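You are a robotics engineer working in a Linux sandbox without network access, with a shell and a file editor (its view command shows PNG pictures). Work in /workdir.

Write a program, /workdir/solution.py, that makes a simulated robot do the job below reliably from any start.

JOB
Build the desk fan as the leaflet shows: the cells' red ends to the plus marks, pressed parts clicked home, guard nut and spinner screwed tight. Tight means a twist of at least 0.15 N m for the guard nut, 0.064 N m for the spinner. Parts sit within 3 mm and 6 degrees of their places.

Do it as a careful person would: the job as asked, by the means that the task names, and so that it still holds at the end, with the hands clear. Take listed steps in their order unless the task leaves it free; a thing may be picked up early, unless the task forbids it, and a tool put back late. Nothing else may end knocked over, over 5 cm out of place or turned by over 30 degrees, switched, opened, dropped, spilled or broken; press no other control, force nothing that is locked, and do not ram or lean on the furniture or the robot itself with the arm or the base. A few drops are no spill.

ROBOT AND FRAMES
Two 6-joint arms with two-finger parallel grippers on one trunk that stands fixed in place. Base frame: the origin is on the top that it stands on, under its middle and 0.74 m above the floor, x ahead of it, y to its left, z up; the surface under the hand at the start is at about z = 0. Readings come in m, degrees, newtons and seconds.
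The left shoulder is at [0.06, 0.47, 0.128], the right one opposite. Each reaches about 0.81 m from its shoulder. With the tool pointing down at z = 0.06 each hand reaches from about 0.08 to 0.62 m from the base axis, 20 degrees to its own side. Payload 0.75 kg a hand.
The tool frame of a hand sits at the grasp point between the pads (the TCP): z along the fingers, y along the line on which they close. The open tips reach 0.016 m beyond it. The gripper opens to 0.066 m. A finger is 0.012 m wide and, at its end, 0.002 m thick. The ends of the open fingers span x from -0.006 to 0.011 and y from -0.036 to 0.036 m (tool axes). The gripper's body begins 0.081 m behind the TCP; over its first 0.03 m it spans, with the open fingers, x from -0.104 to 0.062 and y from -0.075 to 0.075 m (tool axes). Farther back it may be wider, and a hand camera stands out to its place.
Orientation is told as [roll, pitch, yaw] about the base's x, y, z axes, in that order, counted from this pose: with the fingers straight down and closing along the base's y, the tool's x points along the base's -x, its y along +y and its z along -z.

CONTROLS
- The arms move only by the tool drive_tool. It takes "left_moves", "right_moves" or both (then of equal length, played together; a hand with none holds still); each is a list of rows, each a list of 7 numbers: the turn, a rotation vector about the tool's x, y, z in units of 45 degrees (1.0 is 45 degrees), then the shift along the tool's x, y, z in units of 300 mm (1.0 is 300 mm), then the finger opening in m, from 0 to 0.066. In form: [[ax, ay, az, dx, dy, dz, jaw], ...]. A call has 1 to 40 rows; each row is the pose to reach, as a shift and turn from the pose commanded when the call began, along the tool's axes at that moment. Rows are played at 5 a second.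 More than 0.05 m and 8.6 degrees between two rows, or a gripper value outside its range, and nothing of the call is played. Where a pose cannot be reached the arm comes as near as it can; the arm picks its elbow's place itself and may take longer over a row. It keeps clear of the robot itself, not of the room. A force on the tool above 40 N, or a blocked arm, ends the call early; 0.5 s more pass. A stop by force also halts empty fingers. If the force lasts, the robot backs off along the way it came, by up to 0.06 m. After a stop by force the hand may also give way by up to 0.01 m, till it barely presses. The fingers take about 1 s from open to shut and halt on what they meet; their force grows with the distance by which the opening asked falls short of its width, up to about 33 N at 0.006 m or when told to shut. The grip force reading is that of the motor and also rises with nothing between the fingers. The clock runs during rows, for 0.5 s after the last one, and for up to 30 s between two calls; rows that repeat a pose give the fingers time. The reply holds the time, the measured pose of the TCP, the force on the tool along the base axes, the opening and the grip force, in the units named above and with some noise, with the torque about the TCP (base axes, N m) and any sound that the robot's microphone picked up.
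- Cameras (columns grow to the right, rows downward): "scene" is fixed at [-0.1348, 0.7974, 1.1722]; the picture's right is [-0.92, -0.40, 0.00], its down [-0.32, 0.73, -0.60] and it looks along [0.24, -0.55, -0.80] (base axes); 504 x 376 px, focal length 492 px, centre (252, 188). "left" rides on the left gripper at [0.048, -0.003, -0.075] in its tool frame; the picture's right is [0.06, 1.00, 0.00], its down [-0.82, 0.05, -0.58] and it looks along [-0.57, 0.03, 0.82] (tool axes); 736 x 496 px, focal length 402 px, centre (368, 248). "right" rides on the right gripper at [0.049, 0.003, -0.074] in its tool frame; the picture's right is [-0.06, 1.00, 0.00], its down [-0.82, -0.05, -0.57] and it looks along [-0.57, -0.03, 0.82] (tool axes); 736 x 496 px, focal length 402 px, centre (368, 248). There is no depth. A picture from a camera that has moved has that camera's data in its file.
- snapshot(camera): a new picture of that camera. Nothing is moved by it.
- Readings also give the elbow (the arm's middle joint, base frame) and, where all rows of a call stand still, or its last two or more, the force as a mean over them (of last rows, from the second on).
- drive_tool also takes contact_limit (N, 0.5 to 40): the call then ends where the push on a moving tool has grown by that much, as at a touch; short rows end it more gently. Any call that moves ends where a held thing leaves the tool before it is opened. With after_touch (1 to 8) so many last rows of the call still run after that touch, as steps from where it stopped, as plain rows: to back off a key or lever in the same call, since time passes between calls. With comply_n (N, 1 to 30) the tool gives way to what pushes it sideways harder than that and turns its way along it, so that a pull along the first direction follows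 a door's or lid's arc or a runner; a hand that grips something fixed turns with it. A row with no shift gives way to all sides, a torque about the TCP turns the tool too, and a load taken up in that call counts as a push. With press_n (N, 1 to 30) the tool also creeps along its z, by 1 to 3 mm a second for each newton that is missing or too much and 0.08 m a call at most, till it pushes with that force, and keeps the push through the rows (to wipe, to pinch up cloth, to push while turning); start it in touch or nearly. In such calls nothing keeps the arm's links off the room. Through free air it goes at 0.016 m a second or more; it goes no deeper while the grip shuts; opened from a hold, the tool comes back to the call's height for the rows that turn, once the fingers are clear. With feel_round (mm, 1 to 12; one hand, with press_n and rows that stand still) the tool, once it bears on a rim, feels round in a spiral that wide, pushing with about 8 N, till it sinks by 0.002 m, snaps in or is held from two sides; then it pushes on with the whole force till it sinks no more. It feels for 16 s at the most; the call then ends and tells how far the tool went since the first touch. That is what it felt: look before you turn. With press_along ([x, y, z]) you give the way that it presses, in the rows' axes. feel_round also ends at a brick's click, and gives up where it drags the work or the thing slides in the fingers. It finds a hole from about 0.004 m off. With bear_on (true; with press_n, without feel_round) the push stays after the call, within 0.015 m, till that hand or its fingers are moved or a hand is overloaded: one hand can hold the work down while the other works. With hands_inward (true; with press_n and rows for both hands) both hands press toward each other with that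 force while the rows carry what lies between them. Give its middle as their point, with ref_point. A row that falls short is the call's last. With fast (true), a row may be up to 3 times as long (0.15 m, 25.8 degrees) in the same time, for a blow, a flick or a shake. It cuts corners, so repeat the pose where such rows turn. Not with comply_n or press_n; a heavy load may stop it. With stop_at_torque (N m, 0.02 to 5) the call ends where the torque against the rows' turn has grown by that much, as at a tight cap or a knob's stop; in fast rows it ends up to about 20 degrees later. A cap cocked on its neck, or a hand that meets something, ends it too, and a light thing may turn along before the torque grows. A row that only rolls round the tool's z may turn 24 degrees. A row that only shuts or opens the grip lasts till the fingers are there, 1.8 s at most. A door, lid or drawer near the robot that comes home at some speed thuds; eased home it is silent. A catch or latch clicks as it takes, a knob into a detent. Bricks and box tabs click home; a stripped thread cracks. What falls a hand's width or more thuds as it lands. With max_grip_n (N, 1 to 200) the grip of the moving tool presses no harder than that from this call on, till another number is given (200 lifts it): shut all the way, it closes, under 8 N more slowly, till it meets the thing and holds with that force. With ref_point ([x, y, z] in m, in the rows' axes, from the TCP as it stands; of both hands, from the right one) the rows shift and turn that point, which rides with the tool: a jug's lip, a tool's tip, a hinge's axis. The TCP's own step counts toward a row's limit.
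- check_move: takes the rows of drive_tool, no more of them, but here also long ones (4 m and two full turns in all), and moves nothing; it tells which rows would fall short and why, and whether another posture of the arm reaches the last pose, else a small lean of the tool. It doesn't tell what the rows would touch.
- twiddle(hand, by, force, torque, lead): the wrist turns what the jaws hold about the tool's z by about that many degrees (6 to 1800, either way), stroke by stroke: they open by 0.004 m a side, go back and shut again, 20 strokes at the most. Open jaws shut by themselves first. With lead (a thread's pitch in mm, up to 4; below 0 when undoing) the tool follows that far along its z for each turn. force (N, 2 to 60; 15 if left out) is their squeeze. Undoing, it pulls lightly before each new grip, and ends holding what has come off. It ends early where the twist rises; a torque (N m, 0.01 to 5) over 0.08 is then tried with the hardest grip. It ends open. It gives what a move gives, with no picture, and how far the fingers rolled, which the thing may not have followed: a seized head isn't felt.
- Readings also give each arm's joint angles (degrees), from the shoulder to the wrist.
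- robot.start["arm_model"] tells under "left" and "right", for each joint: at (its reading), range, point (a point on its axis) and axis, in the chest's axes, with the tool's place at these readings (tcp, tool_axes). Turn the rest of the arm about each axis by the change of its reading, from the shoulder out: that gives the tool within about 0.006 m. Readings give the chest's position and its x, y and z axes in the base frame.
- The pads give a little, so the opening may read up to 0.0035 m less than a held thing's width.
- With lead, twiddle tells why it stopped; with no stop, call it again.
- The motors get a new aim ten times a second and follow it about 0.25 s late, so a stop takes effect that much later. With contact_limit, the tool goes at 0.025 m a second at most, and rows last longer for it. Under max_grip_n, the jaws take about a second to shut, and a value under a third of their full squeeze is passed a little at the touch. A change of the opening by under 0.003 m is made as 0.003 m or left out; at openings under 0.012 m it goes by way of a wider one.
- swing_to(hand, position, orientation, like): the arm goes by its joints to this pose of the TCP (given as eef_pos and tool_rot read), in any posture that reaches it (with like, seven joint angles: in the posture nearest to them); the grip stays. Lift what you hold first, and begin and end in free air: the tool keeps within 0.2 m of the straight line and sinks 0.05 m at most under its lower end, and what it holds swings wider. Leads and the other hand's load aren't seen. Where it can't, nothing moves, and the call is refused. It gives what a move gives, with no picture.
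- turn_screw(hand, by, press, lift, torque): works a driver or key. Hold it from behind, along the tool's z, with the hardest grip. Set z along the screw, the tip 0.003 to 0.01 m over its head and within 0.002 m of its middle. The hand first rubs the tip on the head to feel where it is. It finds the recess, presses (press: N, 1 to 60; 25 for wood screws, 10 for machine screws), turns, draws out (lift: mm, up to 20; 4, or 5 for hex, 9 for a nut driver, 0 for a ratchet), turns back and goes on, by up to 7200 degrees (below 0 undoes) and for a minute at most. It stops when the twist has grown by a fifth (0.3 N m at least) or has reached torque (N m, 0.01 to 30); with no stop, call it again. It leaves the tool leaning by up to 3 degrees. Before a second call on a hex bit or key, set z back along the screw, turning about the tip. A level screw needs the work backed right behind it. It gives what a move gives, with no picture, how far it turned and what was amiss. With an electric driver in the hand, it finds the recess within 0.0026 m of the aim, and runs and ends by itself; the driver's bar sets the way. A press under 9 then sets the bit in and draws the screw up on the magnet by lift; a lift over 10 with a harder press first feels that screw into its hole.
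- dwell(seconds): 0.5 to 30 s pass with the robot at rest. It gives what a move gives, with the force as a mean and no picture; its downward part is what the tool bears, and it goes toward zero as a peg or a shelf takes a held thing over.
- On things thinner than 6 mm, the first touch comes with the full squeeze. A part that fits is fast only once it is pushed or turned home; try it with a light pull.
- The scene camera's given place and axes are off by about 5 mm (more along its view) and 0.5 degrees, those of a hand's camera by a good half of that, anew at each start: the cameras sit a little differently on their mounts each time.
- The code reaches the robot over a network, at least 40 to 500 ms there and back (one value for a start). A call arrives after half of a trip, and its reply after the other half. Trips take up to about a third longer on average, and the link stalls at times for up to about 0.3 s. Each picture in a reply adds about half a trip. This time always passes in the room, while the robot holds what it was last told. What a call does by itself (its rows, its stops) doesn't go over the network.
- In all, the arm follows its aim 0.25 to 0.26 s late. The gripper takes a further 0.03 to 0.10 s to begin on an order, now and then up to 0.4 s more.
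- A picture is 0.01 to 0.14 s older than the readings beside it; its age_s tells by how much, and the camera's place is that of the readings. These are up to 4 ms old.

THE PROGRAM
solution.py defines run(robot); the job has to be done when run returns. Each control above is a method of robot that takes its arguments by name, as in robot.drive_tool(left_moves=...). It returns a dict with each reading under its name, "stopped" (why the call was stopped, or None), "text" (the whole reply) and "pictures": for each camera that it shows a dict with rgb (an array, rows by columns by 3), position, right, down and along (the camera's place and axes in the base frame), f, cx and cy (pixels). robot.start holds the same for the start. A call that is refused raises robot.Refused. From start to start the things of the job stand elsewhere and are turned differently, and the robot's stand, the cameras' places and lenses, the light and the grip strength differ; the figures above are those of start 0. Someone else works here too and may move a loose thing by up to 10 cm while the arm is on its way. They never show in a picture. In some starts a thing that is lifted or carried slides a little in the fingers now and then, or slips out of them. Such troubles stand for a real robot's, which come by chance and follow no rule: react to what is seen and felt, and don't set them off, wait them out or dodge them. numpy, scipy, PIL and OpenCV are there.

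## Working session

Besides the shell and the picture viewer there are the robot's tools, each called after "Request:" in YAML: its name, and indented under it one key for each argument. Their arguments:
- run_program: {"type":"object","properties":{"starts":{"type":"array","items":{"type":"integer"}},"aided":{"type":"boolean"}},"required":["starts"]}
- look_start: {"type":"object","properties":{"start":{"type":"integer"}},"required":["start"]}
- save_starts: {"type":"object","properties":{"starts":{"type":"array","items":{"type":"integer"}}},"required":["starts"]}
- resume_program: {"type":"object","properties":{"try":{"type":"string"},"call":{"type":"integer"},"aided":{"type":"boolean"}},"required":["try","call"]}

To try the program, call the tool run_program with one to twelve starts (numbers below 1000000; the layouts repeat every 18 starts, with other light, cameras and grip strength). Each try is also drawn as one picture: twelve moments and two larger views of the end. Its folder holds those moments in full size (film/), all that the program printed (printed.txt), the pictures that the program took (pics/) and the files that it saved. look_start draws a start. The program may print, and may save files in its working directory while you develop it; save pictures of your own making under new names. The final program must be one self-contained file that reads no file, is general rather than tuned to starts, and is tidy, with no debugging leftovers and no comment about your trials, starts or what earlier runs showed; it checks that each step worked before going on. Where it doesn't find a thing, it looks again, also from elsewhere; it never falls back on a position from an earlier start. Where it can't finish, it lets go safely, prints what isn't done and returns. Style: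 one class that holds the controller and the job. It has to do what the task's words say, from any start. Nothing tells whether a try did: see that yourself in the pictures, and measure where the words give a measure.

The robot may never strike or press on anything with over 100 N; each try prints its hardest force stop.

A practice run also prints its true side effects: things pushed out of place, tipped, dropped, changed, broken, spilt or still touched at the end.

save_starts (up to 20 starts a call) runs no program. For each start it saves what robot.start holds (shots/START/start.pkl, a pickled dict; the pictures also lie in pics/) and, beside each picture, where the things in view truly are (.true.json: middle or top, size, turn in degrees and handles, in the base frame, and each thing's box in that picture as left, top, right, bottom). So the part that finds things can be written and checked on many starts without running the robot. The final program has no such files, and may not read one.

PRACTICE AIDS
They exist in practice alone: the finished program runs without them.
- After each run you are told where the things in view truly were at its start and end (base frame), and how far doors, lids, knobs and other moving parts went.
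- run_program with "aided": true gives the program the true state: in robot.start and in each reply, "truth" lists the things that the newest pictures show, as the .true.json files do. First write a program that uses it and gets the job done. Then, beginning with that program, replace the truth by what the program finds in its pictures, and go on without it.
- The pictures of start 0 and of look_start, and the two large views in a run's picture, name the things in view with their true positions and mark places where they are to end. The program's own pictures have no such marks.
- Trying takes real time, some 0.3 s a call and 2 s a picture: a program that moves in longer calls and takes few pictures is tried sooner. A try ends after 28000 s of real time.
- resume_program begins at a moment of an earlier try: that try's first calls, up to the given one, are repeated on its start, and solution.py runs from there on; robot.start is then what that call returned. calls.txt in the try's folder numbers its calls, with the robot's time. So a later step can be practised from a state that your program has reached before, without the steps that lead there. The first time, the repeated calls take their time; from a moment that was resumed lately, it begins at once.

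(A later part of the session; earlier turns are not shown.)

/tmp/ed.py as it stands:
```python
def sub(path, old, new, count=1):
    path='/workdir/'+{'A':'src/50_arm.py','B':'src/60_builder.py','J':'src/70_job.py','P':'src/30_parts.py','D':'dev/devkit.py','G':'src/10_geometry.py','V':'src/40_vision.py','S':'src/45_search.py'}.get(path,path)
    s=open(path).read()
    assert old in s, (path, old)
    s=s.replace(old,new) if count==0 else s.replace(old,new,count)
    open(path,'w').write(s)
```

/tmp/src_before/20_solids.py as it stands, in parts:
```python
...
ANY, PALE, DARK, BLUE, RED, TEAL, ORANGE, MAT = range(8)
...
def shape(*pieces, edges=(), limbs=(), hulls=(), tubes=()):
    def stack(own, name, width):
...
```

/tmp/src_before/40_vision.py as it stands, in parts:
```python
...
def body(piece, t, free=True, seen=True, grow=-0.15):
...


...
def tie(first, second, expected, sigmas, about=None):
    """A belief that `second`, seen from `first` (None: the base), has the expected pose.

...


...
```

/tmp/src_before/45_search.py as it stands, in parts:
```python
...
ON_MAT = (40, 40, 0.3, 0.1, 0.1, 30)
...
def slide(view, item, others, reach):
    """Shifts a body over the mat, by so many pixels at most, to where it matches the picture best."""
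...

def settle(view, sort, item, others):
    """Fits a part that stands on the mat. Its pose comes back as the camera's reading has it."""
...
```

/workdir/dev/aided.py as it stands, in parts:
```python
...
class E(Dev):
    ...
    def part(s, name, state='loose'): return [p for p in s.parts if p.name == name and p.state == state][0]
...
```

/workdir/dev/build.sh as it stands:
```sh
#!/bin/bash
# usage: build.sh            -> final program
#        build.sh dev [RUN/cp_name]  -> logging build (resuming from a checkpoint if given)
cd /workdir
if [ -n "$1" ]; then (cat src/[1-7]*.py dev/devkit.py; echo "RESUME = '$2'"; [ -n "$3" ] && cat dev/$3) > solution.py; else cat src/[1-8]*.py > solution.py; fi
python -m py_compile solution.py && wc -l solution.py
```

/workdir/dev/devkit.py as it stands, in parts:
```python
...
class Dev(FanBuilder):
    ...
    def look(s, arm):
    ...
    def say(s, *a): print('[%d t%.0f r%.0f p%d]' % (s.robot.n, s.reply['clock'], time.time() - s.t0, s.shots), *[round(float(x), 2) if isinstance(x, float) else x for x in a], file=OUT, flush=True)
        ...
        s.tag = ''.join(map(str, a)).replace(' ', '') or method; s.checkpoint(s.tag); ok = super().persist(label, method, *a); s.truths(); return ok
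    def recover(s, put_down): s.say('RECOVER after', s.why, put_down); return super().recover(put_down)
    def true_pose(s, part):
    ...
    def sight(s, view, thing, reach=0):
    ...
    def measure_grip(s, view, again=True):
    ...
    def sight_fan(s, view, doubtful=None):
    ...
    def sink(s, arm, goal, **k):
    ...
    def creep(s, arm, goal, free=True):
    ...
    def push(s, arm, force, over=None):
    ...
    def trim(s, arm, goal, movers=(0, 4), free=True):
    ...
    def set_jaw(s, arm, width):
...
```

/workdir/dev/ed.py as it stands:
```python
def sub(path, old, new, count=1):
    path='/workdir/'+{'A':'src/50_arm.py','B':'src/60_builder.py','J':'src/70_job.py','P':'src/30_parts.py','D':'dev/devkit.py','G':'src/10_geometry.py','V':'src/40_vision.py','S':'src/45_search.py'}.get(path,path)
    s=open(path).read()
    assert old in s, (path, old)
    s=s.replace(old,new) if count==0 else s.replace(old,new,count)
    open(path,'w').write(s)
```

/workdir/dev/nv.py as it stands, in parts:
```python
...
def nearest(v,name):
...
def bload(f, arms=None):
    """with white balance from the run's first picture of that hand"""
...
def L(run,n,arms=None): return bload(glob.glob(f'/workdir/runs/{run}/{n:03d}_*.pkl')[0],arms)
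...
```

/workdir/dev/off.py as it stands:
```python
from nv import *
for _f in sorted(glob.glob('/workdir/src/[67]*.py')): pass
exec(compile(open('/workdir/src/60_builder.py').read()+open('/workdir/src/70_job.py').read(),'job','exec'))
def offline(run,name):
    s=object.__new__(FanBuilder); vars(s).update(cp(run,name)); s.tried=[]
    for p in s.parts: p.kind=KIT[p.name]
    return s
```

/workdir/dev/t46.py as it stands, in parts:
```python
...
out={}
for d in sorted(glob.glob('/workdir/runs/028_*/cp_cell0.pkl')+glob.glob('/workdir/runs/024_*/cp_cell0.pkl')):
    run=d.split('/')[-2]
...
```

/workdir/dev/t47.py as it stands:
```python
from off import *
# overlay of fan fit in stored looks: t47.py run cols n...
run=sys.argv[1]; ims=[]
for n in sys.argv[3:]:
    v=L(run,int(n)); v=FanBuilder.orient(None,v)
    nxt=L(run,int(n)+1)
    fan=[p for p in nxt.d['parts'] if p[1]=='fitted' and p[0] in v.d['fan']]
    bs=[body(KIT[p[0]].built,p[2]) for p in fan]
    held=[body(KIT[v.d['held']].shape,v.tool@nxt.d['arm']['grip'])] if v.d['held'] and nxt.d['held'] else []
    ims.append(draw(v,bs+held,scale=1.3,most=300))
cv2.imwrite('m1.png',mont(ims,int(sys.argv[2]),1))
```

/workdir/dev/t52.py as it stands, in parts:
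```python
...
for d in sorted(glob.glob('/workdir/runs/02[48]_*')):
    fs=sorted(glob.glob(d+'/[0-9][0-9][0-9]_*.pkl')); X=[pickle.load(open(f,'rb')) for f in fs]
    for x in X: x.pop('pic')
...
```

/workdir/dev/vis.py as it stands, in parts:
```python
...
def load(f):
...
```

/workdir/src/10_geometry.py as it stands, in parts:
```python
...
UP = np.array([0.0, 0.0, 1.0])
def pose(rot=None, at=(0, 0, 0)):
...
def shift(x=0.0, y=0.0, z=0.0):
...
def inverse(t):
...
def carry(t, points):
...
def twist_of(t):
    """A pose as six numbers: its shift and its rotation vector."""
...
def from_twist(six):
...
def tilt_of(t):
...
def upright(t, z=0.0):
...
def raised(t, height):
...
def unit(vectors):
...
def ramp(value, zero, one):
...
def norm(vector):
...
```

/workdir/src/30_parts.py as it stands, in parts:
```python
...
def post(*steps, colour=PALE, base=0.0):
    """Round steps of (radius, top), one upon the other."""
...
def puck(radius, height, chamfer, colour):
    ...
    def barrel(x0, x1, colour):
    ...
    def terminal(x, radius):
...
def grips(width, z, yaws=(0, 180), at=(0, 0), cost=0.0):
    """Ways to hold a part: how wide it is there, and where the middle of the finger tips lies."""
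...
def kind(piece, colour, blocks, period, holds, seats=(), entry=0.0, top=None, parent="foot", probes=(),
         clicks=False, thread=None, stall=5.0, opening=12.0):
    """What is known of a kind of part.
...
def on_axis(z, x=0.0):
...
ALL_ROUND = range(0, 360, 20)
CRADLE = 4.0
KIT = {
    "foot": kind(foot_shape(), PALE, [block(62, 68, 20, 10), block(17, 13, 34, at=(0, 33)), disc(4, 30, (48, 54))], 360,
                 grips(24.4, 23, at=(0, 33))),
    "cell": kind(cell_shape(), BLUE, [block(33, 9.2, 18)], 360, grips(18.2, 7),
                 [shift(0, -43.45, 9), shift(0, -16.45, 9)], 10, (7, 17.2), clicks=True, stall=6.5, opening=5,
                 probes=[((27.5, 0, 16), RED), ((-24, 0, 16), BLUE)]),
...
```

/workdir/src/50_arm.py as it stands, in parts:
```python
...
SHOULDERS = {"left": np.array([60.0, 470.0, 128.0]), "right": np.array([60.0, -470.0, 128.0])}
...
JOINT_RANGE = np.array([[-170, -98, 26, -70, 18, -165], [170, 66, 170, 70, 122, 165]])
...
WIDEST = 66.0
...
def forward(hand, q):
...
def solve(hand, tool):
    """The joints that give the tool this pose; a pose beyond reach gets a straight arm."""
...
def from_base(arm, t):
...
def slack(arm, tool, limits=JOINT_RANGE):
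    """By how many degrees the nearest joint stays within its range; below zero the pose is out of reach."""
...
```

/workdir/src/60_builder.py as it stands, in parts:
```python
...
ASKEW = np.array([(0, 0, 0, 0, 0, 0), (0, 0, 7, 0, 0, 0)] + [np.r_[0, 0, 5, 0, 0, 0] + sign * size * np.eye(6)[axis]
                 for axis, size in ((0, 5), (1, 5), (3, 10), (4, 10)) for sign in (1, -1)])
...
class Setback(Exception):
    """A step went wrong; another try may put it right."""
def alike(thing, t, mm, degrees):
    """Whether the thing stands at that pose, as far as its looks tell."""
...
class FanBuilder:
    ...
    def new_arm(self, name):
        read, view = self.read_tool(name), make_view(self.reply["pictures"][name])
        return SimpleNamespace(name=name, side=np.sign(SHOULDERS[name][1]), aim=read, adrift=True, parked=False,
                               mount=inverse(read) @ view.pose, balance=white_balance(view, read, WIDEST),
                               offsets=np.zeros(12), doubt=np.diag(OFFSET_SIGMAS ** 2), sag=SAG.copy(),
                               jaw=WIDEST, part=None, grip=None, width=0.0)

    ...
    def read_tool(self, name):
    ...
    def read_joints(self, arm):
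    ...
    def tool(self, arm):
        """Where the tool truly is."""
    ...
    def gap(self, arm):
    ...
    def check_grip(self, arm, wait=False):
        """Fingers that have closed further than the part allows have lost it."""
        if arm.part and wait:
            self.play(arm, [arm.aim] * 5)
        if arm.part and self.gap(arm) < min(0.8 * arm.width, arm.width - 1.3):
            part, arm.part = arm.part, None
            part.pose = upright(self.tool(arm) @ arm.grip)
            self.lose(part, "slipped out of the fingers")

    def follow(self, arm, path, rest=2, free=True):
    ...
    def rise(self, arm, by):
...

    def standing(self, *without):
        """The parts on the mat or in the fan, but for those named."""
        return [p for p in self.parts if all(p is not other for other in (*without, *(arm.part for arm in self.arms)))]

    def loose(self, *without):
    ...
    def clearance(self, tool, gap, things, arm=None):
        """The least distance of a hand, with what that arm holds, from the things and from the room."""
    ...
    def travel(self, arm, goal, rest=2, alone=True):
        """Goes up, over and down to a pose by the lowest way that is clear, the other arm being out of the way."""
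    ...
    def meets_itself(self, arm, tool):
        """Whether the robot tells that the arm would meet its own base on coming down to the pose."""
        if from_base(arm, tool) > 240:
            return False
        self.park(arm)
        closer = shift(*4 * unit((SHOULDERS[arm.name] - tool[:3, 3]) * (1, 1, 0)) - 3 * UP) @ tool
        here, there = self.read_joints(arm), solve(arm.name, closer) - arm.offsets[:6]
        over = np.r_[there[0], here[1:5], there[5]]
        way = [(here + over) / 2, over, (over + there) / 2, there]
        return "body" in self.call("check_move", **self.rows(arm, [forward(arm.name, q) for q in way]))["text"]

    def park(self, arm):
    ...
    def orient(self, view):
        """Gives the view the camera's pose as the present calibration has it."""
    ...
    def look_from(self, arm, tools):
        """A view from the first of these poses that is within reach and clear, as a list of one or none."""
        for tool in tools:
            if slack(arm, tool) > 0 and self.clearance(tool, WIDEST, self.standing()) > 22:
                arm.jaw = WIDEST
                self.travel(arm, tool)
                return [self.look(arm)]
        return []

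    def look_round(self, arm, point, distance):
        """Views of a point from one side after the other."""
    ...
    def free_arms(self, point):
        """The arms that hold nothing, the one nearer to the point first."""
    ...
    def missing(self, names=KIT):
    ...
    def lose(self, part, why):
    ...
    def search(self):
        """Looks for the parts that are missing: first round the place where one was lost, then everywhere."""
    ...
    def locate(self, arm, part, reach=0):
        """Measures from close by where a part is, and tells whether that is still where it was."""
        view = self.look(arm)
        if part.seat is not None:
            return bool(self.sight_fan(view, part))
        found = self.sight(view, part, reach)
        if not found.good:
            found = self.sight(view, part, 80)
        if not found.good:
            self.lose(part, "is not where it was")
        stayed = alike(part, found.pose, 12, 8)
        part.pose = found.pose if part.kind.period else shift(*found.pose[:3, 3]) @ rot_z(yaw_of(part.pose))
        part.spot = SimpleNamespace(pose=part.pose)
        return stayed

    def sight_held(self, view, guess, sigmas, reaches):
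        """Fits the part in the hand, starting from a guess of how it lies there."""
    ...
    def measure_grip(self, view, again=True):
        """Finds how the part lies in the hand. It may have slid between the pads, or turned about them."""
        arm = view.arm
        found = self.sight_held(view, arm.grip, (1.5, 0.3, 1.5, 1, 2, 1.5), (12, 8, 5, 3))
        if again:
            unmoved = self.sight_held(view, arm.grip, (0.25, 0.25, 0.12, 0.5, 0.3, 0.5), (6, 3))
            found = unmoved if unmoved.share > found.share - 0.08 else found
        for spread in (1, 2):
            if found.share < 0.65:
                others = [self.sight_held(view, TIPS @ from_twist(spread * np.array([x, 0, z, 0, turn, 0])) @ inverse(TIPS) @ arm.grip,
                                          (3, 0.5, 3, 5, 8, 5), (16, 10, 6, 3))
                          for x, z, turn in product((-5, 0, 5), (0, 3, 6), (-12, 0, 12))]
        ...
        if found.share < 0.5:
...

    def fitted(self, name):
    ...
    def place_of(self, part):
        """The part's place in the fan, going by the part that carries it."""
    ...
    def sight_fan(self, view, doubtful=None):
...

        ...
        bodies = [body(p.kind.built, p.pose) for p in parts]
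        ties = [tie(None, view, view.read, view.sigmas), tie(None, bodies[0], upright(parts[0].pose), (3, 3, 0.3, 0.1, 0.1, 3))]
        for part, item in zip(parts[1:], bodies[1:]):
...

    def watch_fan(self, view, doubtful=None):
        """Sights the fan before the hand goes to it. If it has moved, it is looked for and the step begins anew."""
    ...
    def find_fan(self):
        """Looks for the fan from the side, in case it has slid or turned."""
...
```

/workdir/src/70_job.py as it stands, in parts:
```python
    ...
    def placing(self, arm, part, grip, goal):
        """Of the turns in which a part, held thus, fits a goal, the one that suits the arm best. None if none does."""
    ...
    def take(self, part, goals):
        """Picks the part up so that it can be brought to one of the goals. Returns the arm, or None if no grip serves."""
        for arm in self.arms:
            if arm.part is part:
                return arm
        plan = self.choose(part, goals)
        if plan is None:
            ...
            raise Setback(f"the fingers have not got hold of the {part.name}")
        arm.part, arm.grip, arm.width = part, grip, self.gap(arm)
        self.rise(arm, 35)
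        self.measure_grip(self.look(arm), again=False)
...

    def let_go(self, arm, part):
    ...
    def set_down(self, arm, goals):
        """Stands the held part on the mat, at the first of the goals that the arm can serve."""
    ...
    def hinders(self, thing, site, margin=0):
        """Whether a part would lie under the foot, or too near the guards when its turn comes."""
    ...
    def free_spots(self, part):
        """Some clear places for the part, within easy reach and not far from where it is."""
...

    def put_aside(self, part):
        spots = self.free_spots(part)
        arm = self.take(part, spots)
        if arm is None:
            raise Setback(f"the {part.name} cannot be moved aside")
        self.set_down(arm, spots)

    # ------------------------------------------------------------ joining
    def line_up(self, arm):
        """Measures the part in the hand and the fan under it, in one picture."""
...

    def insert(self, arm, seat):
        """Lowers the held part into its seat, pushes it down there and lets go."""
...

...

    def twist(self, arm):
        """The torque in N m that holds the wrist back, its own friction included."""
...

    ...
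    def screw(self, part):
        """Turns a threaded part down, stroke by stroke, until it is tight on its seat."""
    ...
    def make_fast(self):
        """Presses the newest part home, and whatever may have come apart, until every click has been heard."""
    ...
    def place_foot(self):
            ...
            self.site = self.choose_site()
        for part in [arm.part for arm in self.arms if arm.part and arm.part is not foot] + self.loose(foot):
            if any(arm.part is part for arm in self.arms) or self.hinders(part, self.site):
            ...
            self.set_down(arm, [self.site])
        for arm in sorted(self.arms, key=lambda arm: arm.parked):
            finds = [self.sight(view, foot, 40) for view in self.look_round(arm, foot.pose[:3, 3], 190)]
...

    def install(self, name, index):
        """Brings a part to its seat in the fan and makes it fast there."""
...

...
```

View /workdir/dev/m1.png

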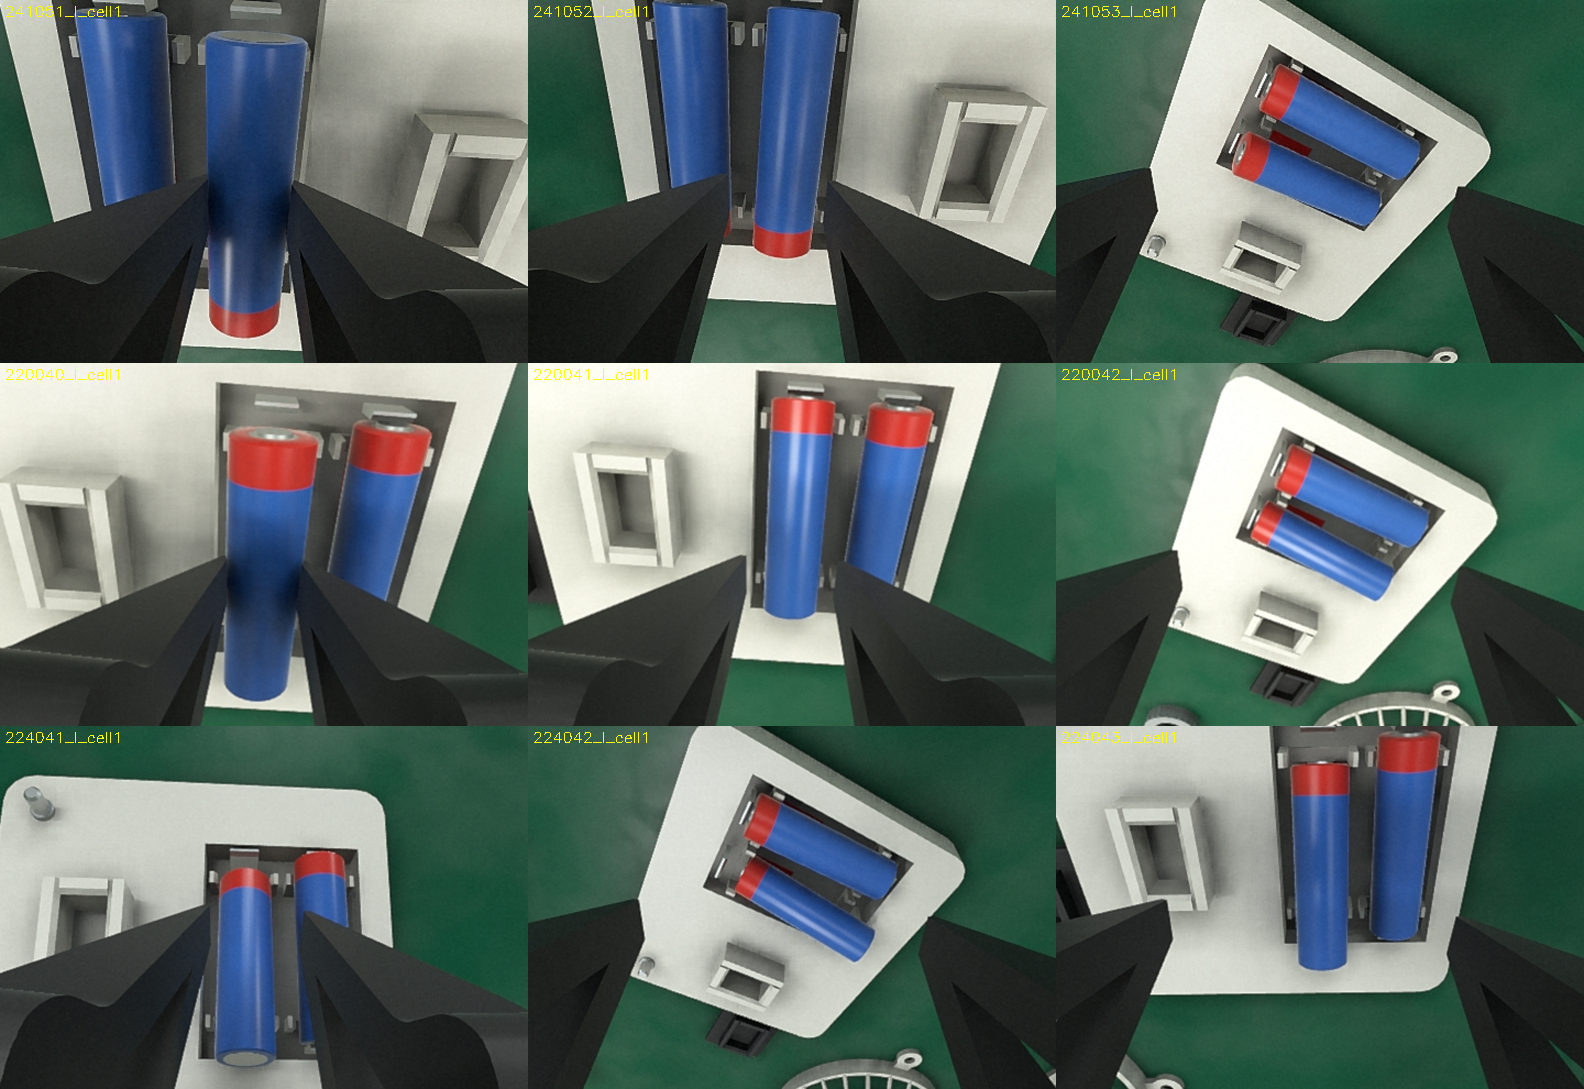

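```bash
cd /workdir/dev
python - <<'E'
from ed import sub
# models
sub('P','''    band = 23.4
    red = barrel(band, 31.4, RED)''','''    band = 23.1
    red = barrel(band, 31.0, RED)''')
sub('P','''barrel(-31.8, band, BLUE)''','''barrel(-31.9, band, BLUE)''')
sub('P','''terminal(-32.0, 6.3), terminal(31.5, 5.1))''','''terminal(-32.3, 6.3), terminal(31.2, 5.1))''')
sub('P','puck(11.0, 13.8, 1.2, DARK)','puck(11.0, 13.7, 1.2, DARK)')
sub('P','[(11.4, 1), (11.4, 0), (19.1, 0), (19.1, 11.0), (12.3, 11.0), (11.4, 9.7), (11.4, 1)]','[(11.2, 1), (11.2, 0), (19.1, 0), (19.1, 10.5), (12.3, 10.5), (11.2, 9.3), (11.2, 1)]')
sub('P','puck(11.1, 16.3, 1.3, PALE)','puck(11.1, 16.0, 1.3, PALE)')
sub('P','puck(19.1, 10.2, 1.2, TEAL)','puck(18.9, 9.9, 1.3, TEAL)')
sub('P','post((19.0, 35.3)','post((18.9, 35.3)')
sub('P','[shift(0, -43.45, 9), shift(0, -16.45, 9)], 10, (7, 17.2), clicks=True, stall=6.5','[shift(0, -43.5, 11), shift(0, -16.5, 11)], 9, (7, 17.2), clicks=True, stall=2.8')
sub('P','(4, 13.8)','(4, 13.7)')
sub('P','grips(38, 4, ALL_ROUND)','grips(38, 3, ALL_ROUND)')
sub('P','14, (28, 11), "pod"','14, None, "pod"')
sub('P','9, (4, 16.3), "pod"','9, (4, 16), "pod"')
sub('P','grips(38, 3.5, ALL_ROUND)','grips(38, 2.5, ALL_ROUND)')
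sub('P','(10, 10.2)','(10, 9.9)')
sub('P','14, None, "pod"','14, (28, 10.5), "pod"')
# memory
sub('V','''        view.responses[colour, scale] = np.stack([
            cv2.GaussianBlur(cv2.dilate(m.astype(np.float32), np.ones((3, 3))), (0, 0), 0.8) for m in maps])''','''        view.responses[colour, scale] = np.stack([
            cv2.GaussianBlur(cv2.dilate(np.uint8(255 * m), np.ones((3, 3))), (0, 0), 0.8) for m in maps])''')
sub('V','float(total.max()) / len(index)','float(total.max()) / 255 / len(index)')
# round parts keep their turn
sub('S','''ON_MAT = (40, 40, 0.3, 0.1, 0.1, 30)
''','')
sub('S','''    ties = [tie(None, item, upright(item.pose, level), ON_MAT), tie(None, view, view.read, view.sigmas)]''','''    ties = [tie(None, item, upright(item.pose, level), (40, 40, 0.3, 0.1, 0.1, 30 if sort.period else 0.1)),
            tie(None, view, view.read, view.sigmas)]''')
# range noise
sub('A','''    blur = noise + (0, 0, 0.3 * relative[2, 3] / np.ptp(samples.pixels, axis=0).max(), 0, 0, 0)
''','''    size_error = (0.3 + 3 * ramp(relative[2, 3], 220, 300)) / np.ptp(samples.pixels, axis=0).max()
    blur = noise + (0, 0, size_error * relative[2, 3], 0, 0, 0)
''')
# elbow
sub('A','''    """By how many degrees the nearest joint stays within its range; below zero the pose is out of reach."""
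    q = solve(arm.name, tool) - arm.offsets[:6]
    return min((q - limits[0]).min(), (limits[1] - q).min(), (from_base(arm, tool) - 100) / 4)''','''    """By how many degrees the nearest joint stays within its range; below zero the pose is out of reach.

    The elbow's degrees count less: the straighter it is, the more of its friction reads as a force."""
    q = solve(arm.name, tool) - arm.offsets[:6]
    return min(((q - limits[0]) / (1, 1, 3, 1, 1, 1)).min(), (limits[1] - q).min(), (from_base(arm, tool) - 100) / 4)''')
sub('B','''        """The pose raised to a level, and drawn toward the shoulder as far as it takes to reach there."""
        high = raised(tool, max(level - tool[2, 3], 0))
        inward = unit(np.r_[SHOULDERS[arm.name][:2] - tool[:2, 3], 0])
        for pull in range(0, 200, 10):
            if solve(arm.name, shift(*pull * inward) @ high)[2] > JOINT_RANGE[0, 2]:''','''        """The pose raised to a level, and drawn toward the shoulder as far as it takes to keep the elbow bent."""
        high = raised(tool, max(level - tool[2, 3], 0))
        inward = unit(np.r_[SHOULDERS[arm.name][:2] - tool[:2, 3], 0])
        bend = min(solve(arm.name, tool)[2] - 1, 50) if arm.part and arm.part.seat is None else 0
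        for pull in range(0, 200, 5):
            if solve(arm.name, shift(*pull * inward) @ high)[2] > max(bend, JOINT_RANGE[0, 2]):''')
sub('B','''        arm.aim, arm.adrift = self.read_tool(arm.name), True
''','''        arm.aim, arm.adrift = forward(arm.name, self.read_joints(arm) + arm.sag), True
''')
sub('B','''        except self.robot.Refused:
            return
        arm.adrift = False''','''        except self.robot.Refused:
            arm.aim = self.read_tool(arm.name)
        else:
            arm.adrift = False''')
E
grep -n "ON_MAT" ../src/*.py *.py | head; grep -n "adrift" ../src/*.py
```

```text
t43.py:8:        f=fit([(v,b2)],[tie(None,b2,b2.pose,ON_MAT),tie(None,v,v.read,sig)],reaches=(10,6,3))[0]
t50.py:5:    fit([(v,b)],[tie(None,b,T,ON_MAT),tie(None,v,v.read,v.sigmas)],reaches=(10,6,3))
../src/60_builder.py:54:        return SimpleNamespace(name=name, side=np.sign(SHOULDERS[name][1]), aim=read, adrift=True, parked=False,
../src/60_builder.py:111:        arm.aim, arm.adrift = forward(arm.name, self.read_joints(arm) + arm.sag), True
../src/60_builder.py:118:            arm.adrift = False
../src/60_builder.py:142:        if free and done and rest and not arm.adrift:
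../src/60_builder.py:245:        if arm.adrift:
```

```bash
cd /workdir/dev; python - <<'E'
from ed import sub
sub('B','''        closer = shift(*4 * unit((SHOULDERS[arm.name] - tool[:3, 3]) * (1, 1, 0)) - 3 * UP) @ tool
        here, there = self.read_joints(arm), solve(arm.name, closer) - arm.offsets[:6]
        over = np.r_[there[0], here[1:5], there[5]]
        way = [(here + over) / 2, over, (over + there) / 2, there]
''','''        closer = shift(*6 * unit((SHOULDERS[arm.name] - tool[:3, 3]) * (1, 1, 0))) @ tool
        down = [solve(arm.name, raised(closer, up)) - arm.offsets[:6] for up in range(72, -4, -15)]
        here = self.read_joints(arm)
        over = np.r_[down[0][0], here[1:5], down[0][5]]
        way = [(here + over) / 2, over] + down
''')
sub('B','''            if slack(arm, tool) > 0 and self.clearance(tool, WIDEST, self.standing()) > 22:
                arm.jaw = WIDEST
''','''            if slack(arm, tool) > 0 and self.clearance(tool, WIDEST, self.standing(), arm) > 22:
                arm.jaw = arm.jaw if arm.part else WIDEST
''')
sub('B','''tie(None, bodies[0], upright(parts[0].pose), (3, 3, 0.3, 0.1, 0.1, 3))]''','''tie(None, bodies[0], upright(parts[0].pose), (1, 1, 0.3, 0.1, 0.1, 1.5))]''')
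sub('B','''        if again:
            unmoved = self.sight_held(view, arm.grip, (0.25, 0.25, 0.12, 0.5, 0.3, 0.5), (6, 3))
            found = unmoved if unmoved.share > found.share - 0.08 else found
''','''        steady = (0.25, 0.25, 0.12, 0.5, 0.3, 0.5) if again else (1.0, 0.3, 1.5, 0.5, 0.3, 1.5)
        unmoved = self.sight_held(view, arm.grip, steady, (6, 3) if again else (12, 8, 5, 3))
        found = unmoved if unmoved.share > found.share - 0.08 else found
''')
sub('B','''        found = self.sight(view, part, reach)
        if not found.good:
            found = self.sight(view, part, 80)
        if not found.good:
''','''        for pixels, looser in ((reach, 0), (80, 0), (80, 3)):
            view.sigmas[2] += looser
            found = self.sight(view, part, pixels)
            if found.good:
                break
        else:
''')
sub('B','''            part.pose = upright(self.tool(arm) @ arm.grip)
            self.lose(part, "slipped out of the fingers")
''','''            part.pose = self.tool(arm) @ arm.grip
            if part.seat is not None and norm((part.pose - self.place_of(part))[:3, 3]) < 40:
                raise Setback(f"the {part.name} slipped out of the fingers at its place")
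            self.lose(part, "slipped out of the fingers")
''')
sub('B','''        return [p for p in self.parts if all(p is not other for other in (*without, *(arm.part for arm in self.arms)))]
''','''        return [p for p in self.parts if not self.holder(p) and all(p is not other for other in without)]
''')
sub('B','''    def standing(self, *without):''','''    def holder(self, part):
        return next((arm for arm in self.arms if arm.part is part), None)

    def standing(self, *without):''')
sub('J','''        for arm in self.arms:
            if arm.part is part:
                return arm
        plan''','''        if self.holder(part):
            return self.holder(part)
        plan''')
sub('J','''    def put_aside(self, part):
        spots = self.free_spots(part)
        arm = self.take(part, spots)
        if arm is None:
            raise Setback(f"the {part.name} cannot be moved aside")
        self.set_down(arm, spots)
''','''    def relocate(self, part):
        """Takes the foot to the site, and any other part to a clear place. Failing that, it goes back where it stood."""
        spots = [self.site] if part.name == "foot" else self.free_spots(part)
        arm = self.take(part, spots)
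        if arm is None:
            raise Setback(f"the {part.name} cannot be moved")
        self.set_down(arm, spots + [part.pose] * bool(part.pose[2, 3] < CRADLE + 1))
''')
s=open('/workdir/src/70_job.py').read()
a=s.index('    def insert(self, arm, seat):'); b=s.index('    def twist(self, arm):')
s=s[:a]+'''    def over_place(self, arm, up):
        """The tool's pose that has the held part so high over its place."""
        return raised(self.place_of(arm.part), up) @ inverse(arm.grip)

    def height(self, arm):
        return self.miss(arm, self.over_place(arm, 0))[2]

    def approach(self, arm, seat):
        """Brings the held part to just over its seat. Since it hides much of the fan, the first look is from aside."""
        part, entry = arm.part, arm.part.kind.entry
        part.seat, turn = seat, self.placing(arm, part, arm.grip, self.fan[0].pose @ seat)
        if turn is None:
            raise Setback(f"the {part.name} cannot reach its place as it is held")
        part.seat = seat @ turn
        aside = [self.over_place(arm, entry + 45) @ shift(25, y) for y in (70, -70)]
        for view in self.look_from(arm, sorted(aside, key=lambda tool: from_base(arm, tool))):
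            self.watch_fan(view)
        self.travel(arm, self.over_place(arm, entry + 22))
        self.line_up(arm)
        self.sink(arm, self.over_place(arm, entry + 8), within=1.0, deep=2.0)
        self.line_up(arm)
        if tilt_of(inverse(arm.first_grip) @ arm.grip) > 5 and len(self.tried) < 4:
            raise Setback(f"the {part.name} has tipped in the fingers")
        self.sink(arm, self.over_place(arm, entry + 2))

    def insert(self, arm):
        """Lowers the held part into its seat, pushes it down there and lets go."""
        part, sort, clicks = arm.part, arm.part.kind, self.clicks
        for up in range(sort.entry - 2, -1, -3):
            self.creep(arm, self.over_place(arm, up), free=False)
            if self.height(arm) > up + 4 or self.clicks > clicks:
                break
            if norm(self.miss(arm, self.over_place(arm, up))[:2]) > 0.7:
                self.trim(arm, self.over_place(arm, up), free=False)
        firm = sort.clicks and sort.name != "clip"
        for force in (4, 7, 11, 15, 19, 23, 27) if firm else (2, 3) if sort.clicks else (3, 3, 4):
            if (self.clicks > clicks or not self.push(arm, force, self.over_place(arm, 0))
                    or (force > 10 and not -3 < self.height(arm) < sort.stall)):
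                break
        home = self.clicks > clicks
        if firm and not home:
            with suppress(Setback):
                self.measure_grip(self.look(arm))
        if not home and self.height(arm) > sort.stall:
            self.push(arm, 0)
            self.rise(arm, sort.entry + 15)
            raise Setback(f"the {part.name} does not go in")
        part.rise = max(self.height(arm), 0) if sort.thread else 2.2 * (sort.name == "clip" and not home)
        part.pose = raised(self.place_of(part), part.rise)
        self.fan.append(part)
        self.let_go(arm, part)
        if not home:
            self.verify(arm, part)

    def seated(self, arm, part):
        """Whether a part that has been left in the fan sits at its place. If it is not there at all, it is lost."""
        askew = []
        for view in chain([self.look(arm)], self.look_round(arm, carry(self.place_of(part), part.kind.shape.middle), 200)):
            for guess in ASKEW:
                part.pose = raised(self.place_of(part), part.rise) @ from_twist(guess)
                found = self.sight_fan(view, part)
                if not found or found.share > 0.6:
                    break
            if not found:
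                self.find_fan()
            elif found.count > 25 and found.share > 0.6:
                miss = twist_of(inverse(raised(self.place_of(part), part.rise)) @ part.pose)
                if (norm(miss[:2]) < 2 and -4 < miss[2] < 2.2 and norm(miss[3:5]) < 3.5
                        and (part.kind.period != 180 or abs(miss[5]) < 4)):
                    return True
                askew.append(part.pose)
                if len(askew) == 2:
                    break
        if not askew:
            self.lose(part, "is not in its place")
        part.pose = askew[-1]
        return False

    def verify(self, arm, part):
        """A part that does not sit at its place is no longer counted to the fan."""
        if not self.seated(arm, part):
            self.fan = [p for p in self.fan if p is not part]
            raise Setback(f"the {part.name} sits askew")

'''+s[b:]
a=s.index('        for part in [arm.part for arm in self.arms if arm.part and arm.part is not foot]'); b=s.index('        for arm in sorted(self.arms, key=lambda arm: arm.parked):')
s=s[:a]+'''        for part in sorted(self.parts, key=lambda part: not self.holder(part)):
            if self.holder(part) or (part is not foot and self.hinders(part, self.site)):
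                self.relocate(part)
        if not alike(foot, self.site, 8, 6):
            self.relocate(foot)
        if not alike(foot, self.site, 15, 10):
            raise Setback("the foot has not got to the site")
'''+s[b:]
a=s.index('    def install(self, name, index):')
s=s[:a]+'''    def fetch(self, name, seat):
        """Brings a part of that kind to the seat. One that an earlier try has left askew or in the hand is gripped anew."""
        goal = self.fan[0].pose @ seat
        part = min((p for p in self.parts if p.name == name and all(p is not q for q in self.fan)),
                   key=lambda p: norm((p.pose - goal)[:2, 3]) * (not self.holder(p)))
        if part.seat is not None:
            if not self.holder(part) and self.seated(self.free_arms(goal[:3, 3])[0], part):
                self.fan.append(part)
                return
            self.relocate(part)
        arm = self.take(part, [goal])
        if arm is None:
            self.relocate(part)
            raise Setback(f"the {name} has to be gripped anew")
        self.approach(arm, seat)
        self.insert(arm)

    def install(self, name, index):
        if len(self.fitted(name)) <= index:
            self.fetch(name, KIT[name].seats[index])
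        if KIT[name].thread:
            self.screw(self.fan[-1])
        self.make_fast()

    def recover(self):
        """Gets the hands clear after a setback, and finds what has been lost."""
        for arm in self.arms:
            if not arm.parked and self.tool(arm)[2, 3] < 210:
                if not arm.part:
                    self.set_jaw(arm, self.gap(arm) + 6)
                self.rise(arm, 30)
        if self.last_seen is not None and self.missing():
            self.search()

    def persist(self, label, method, *arguments):
        self.tried = []
        for attempt in range(8):
            try:
                if attempt:
                    self.recover()
                getattr(self, method)(*arguments)
                return True
            except (Setback, self.robot.Refused) as trouble:
                print(f"Trouble with {label}: {trouble}.")
        return False

    def build(self):
        while self.steps and self.persist(*self.steps[0]):
            self.steps.pop(0)
        for arm in self.arms:
            for _ in range(3):
                with suppress(Setback, self.robot.Refused):
                    if arm.part:
                        self.relocate(arm.part)
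                    self.park(arm)
        print("Not done: " + ", ".join(step[0] for step in self.steps) + "." if self.steps else "The fan is built.")

'''
s=s.replace('''        arm.part, arm.grip, arm.width = part, grip, self.gap(arm)
''','''        arm.part, arm.grip, arm.first_grip, arm.width = part, grip, grip, self.gap(arm)
''')
open('/workdir/src/70_job.py','w').write(s)
sub('B','jaw=WIDEST, part=None, grip=None, width=0.0)','jaw=WIDEST, part=None, grip=None, first_grip=None, width=0.0)')
sub('D',"def recover(s, put_down): s.say('RECOVER after', s.why, put_down); return super().recover(put_down)","def recover(s): s.say('RECOVER after', s.why); return super().recover()")
E
grep -n "put_aside" ../src/*.py; cd ..; dev/build.sh dev
```

```text
2224 solution.py
```

```bash
cd /workdir/dev; python - <<'E'
from ed import sub
sub('J','bool(part.pose[2, 3] < CRADLE + 1)','bool(part.pose[2, 3] < 1)')
E
cat det5.py | head -40; cat > t53.py <<'E'
from off import *
# locate logic on stored close-ups that failed
for run,n in (('028_start241',14),('028_start229',133),('028_start229',136)):
    v=L(run,n); v=FanBuilder.orient(None,v); T=nearest(v,'cap')
    for px,loose in ((0,0),(80,0),(80,3)):
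        v.sigmas[2]+=loose; b=body(KIT['cap'].shape,T)
        if px: slide(v,b,[],px)
        f=settle(v,KIT['cap'],b,[]); print(run,n,px,loose,f.good,'%.2f %.2f'%(f.share,f.outline),twist_of(inverse(T)@f.pose))
E
OMP_NUM_THREADS=1 python t53.py
cat > t54.py <<'E'
from off import *
import copy
def fanfit(v,sig):
    s=object.__new__(FanBuilder); global tie
    parts=[SimpleNamespace(name=n,kind=KIT[n],pose=p,seat=seat,rise=r) for n,st,p,seat,r in v.d['parts'] if st=='fitted']
    parts.sort(key=lambda p:list(KIT).index(p.name)); s.fan=parts; old=parts[0].pose
    keep=tie; kf=globals()['fit']; got=[]
    def t2(a,b,e,sg,about=None): return keep(a,b,e,sig if tuple(sg)==(1,1,0.3,0.1,0.1,1.5) else sg,about)
    globals()['tie']=t2; globals()['fit']=lambda *a,**k:(got.append(kf(*a,**k)),got[-1])[1]
    try: ok=s.sight_fan(v)
    finally: globals()['tie']=keep; globals()['fit']=kf
    return twist_of(inverse(old)@parts[0].pose)[[0,1,5]],sum(f.count*f.share for f in got[0]),bool(ok)
for d in sorted(glob.glob('/workdir/runs/028_*'))[int(sys.argv[1])::2]:
    for f in sorted(glob.glob(d+'/[0-9][0-9][0-9]_*.pkl')):
        x=pickle.load(open(f,'rb'))
        if not x['fan'] or not x['held']: continue
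        v=bload(f); v.arm.part=SimpleNamespace(kind=KIT[x['held']]); v=FanBuilder.orient(None,v)
        F=[p[2] for p in x['parts'] if p[0]=='foot'][0]
        if norm(((v.tool@v.arm.grip)-F@on_axis(0))[:2,3])>85: continue
        a=fanfit(v,(3,3,.3,.1,.1,3)); b=fanfit(v,(1,1,.3,.1,.1,1.5))
        if np.abs(a[0]-b[0]).max()>0.3 or a[2]!=b[2]: print(d[-3:],v.name,'loose',a,'tight',b,flush=True)
E
(OMP_NUM_THREADS=1 python t54.py 0 & OMP_NUM_THREADS=1 python t54.py 1; wait) 2>&1 | sed 's/np.float64//g' | cut -c1-200
```

```text
from nv import *
exec(open('/workdir/src/60_builder.py').read()+open('/workdir/src/70_job.py').read())
cv2.setNumThreads(1)
def tp(t): return shift(t['centre'][0]*1000, t['centre'][1]*1000, 4 if t['name']=='long cell' and t['centre'][2]>.011 else 0) @ rot_z(t['yaw'])
def err(f,T):
    c=[t for t in T if TRUE.get(t['name'])==f.name]
    if not c: return np.array([999,999,999,0])
    t=min(c,key=lambda t:norm((tp(t)-f.pose)[:2,3])); return np.r_[(f.pose-tp(t))[:3,3],wrap(yaw_of(f.pose)-t['yaw'],KIT[f.name].period or 1e-9)]
def replay(d):
    s=FanBuilder.__new__(FanBuilder); s.parts=[]; s.fan=[]; s.sightings=[]; s.sweeps=0; s.fixtures=[]; s.walls=[]; arms={}; views=[]; T=[]
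    for f in sorted(glob.glob(d+'/0*.pkl'))[:12]:
        x=pickle.load(open(f,'rb')); a=arms.setdefault(x['arm']['name'],SimpleNamespace(**x['arm'],part=None)); views.append(s.orient(bload(f,arms)))
        for t in x['truth'] or []:
            if not any(o['name']==t['name'] and norm(np.subtract(o['centre'],t['centre']))<.01 for o in T): T.append(t)
    s.arms=list(arms.values()); s.sweep=lambda arm,detour:[v for v in views if v.arm is arm]
    try: s.survey()
    except Setback as e: print('  ',e)
    return s,views,T
if __name__=='__main__':
  for d in sorted(glob.glob('/workdir/runs/'+sys.argv[2]))[int(sys.argv[1])::2]:
    t0=time.time(); s,views,T=replay(d); E=np.array([err(p,T) for p in s.parts])
    print(d[-3:],'%.0fs'%(time.time()-t0),'missing',s.missing(),'mean',E[:,:2].mean(0).round(),'bad',[(p.name,e.round().tolist()) for p,e in zip(s.parts,E) if norm(e[:2]-np.median(E[:,:2],0))>15 or abs(e[3])>3 or abs(e[2])>1],'misfit %.0f'%max(x.misfit for x in s.sightings),'least',sorted((sum(x.spot is p.spot for x in s.sightings),p.name) for p in s.parts)[:2],flush=True)
028_start241 14 0 0 True 0.87 0.96 [ 0.34 -0.73  0.    0.    0.   -0.  ]
028_start241 14 80 0 True 0.87 0.96 [ 0.34 -0.73 -0.    0.    0.   -0.  ]
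028_start241 14 80 3 True 0.88 0.99 [ 0.36 -0.85 -0.    0.    0.   -0.  ]
028_start229 133 0 0 True 0.73 0.98 [ 1.27 -0.48  0.    0.    0.   -0.  ]
028_start229 133 80 0 True 0.73 0.98 [ 1.27 -0.48 -0.    0.    0.   -0.  ]
028_start229 133 80 3 True 0.73 0.98 [ 1.37 -0.41 -0.    0.    0.   -0.  ]
028_start229 136 0 0 True 0.82 0.99 [ 0.58  0.48  0.    0.    0.   -0.  ]
028_start229 136 80 0 True 0.82 0.99 [ 0.58  0.48 -0.    0.    0.   -0.  ]
028_start229 136 80 3 True 0.82 1.00 [ 0.64  0.5  -0.    0.    0.   -0.  ]
Traceback (most recent call last):
  File "/workdir/dev/t54.py", line 20, in <module>
    a=fanfit(v,(3,3,.3,.1,.1,3)); b=fanfit(v,(1,1,.3,.1,.1,1.5))
  File "/workdir/dev/t54.py", line 12, in fanfit
    return twist_of(inverse(old)@parts[0].pose)[[0,1,5]],sum(f.count*f.share for f in got[0]),bool(ok)
                                                                                      ~~~^^^
IndexError: list index out of range
Traceback (most recent call last):
  File "/workdir/dev/t54.py", line 20, in <module>
    a=fanfit(v,(3,3,.3,.1,.1,3)); b=fanfit(v,(1,1,.3,.1,.1,1.5))
  File "/workdir/dev/t54.py", line 12, in fanfit
    return twist_of(inverse(old)@parts[0].pose)[[0,1,5]],sum(f.count*f.share for f in got[0]),bool(ok)
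                                                                                      ~~~^^^
IndexError: list index out of range
```

```bash
cd /workdir/dev; sed -i "s/globals()\['tie'\]/off.tie/g; s/globals()\['fit'\]/off.fit/g; s/^import copy/import off/; s/; global tie//" t54.py; (OMP_NUM_THREADS=1 python t54.py 0 & OMP_NUM_THREADS=1 python t54.py 1; wait) 2>&1 | sed 's/np.float64//g' | cut -c1-200
```

```text
239 064_r_pod0 loose (array([-2.37, -0.09,  0.13]), (227.0), True) tight (array([ 0.67, -0.08,  0.07]), (237.0), True)
239 074_r_pod0 loose (array([-3.32, -0.03,  0.18]), (240.0), True) tight (array([-0.01, -0.01,  0.09]), (245.0), True)
```

```bash
cd /workdir/dev; (OMP_NUM_THREADS=1 timeout 560 python det5.py 0 '028_*' & OMP_NUM_THREADS=1 timeout 560 python det5.py 1 '028_*'; wait) 2>&1 | cut -c1-220
```

```text
226 46s missing [] mean [-3.  1.] bad [] misfit 37 least [(2, 'nut'), (3, 'cap')]
225 53s missing [] mean [6. 1.] bad [] misfit 7 least [(1, 'cap'), (2, 'pod')]
228 50s missing [] mean [2. 1.] bad [] misfit 3 least [(2, 'cap'), (2, 'knob')]
227 51s missing [] mean [-0.  0.] bad [] misfit 3 least [(2, 'nut'), (2, 'pod')]
231 50s missing [] mean [4. 1.] bad [] misfit 16 least [(2, 'nut'), (2, 'pod')]
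229 50s missing [] mean [ 4. -3.] bad [] misfit 4 least [(1, 'cap'), (2, 'lid')]
233 53s missing [] mean [4. 3.] bad [] misfit 3 least [(2, 'cap'), (3, 'cell')]
232 48s missing [] mean [-4. -1.] bad [] misfit 5 least [(1, 'cap'), (2, 'cell')]
239 43s missing [] mean [ 7. -1.] bad [] misfit 7 least [(2, 'cap'), (2, 'cell')]
241 51s missing [] mean [ 9. -1.] bad [] misfit 5 least [(0, 'cell'), (2, 'pod')]
242 38s missing [] mean [-1.  4.] bad [] misfit 2 least [(2, 'cell'), (2, 'clip')]
248 51s missing [] mean [6. 1.] bad [] misfit 36 least [(0, 'cell'), (1, 'nut')]
```

```bash
cd /workdir; dev/build.sh dev; (nohup sh -c 'for i in $(seq 1 300); do echo $(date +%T) $(free -m | awk "/Mem/{print \$3,\$7}"); sleep 20; done' > dev/mem.txt 2>&1 &) ; echo ok
```

```text
2224 solution.py
ok
```

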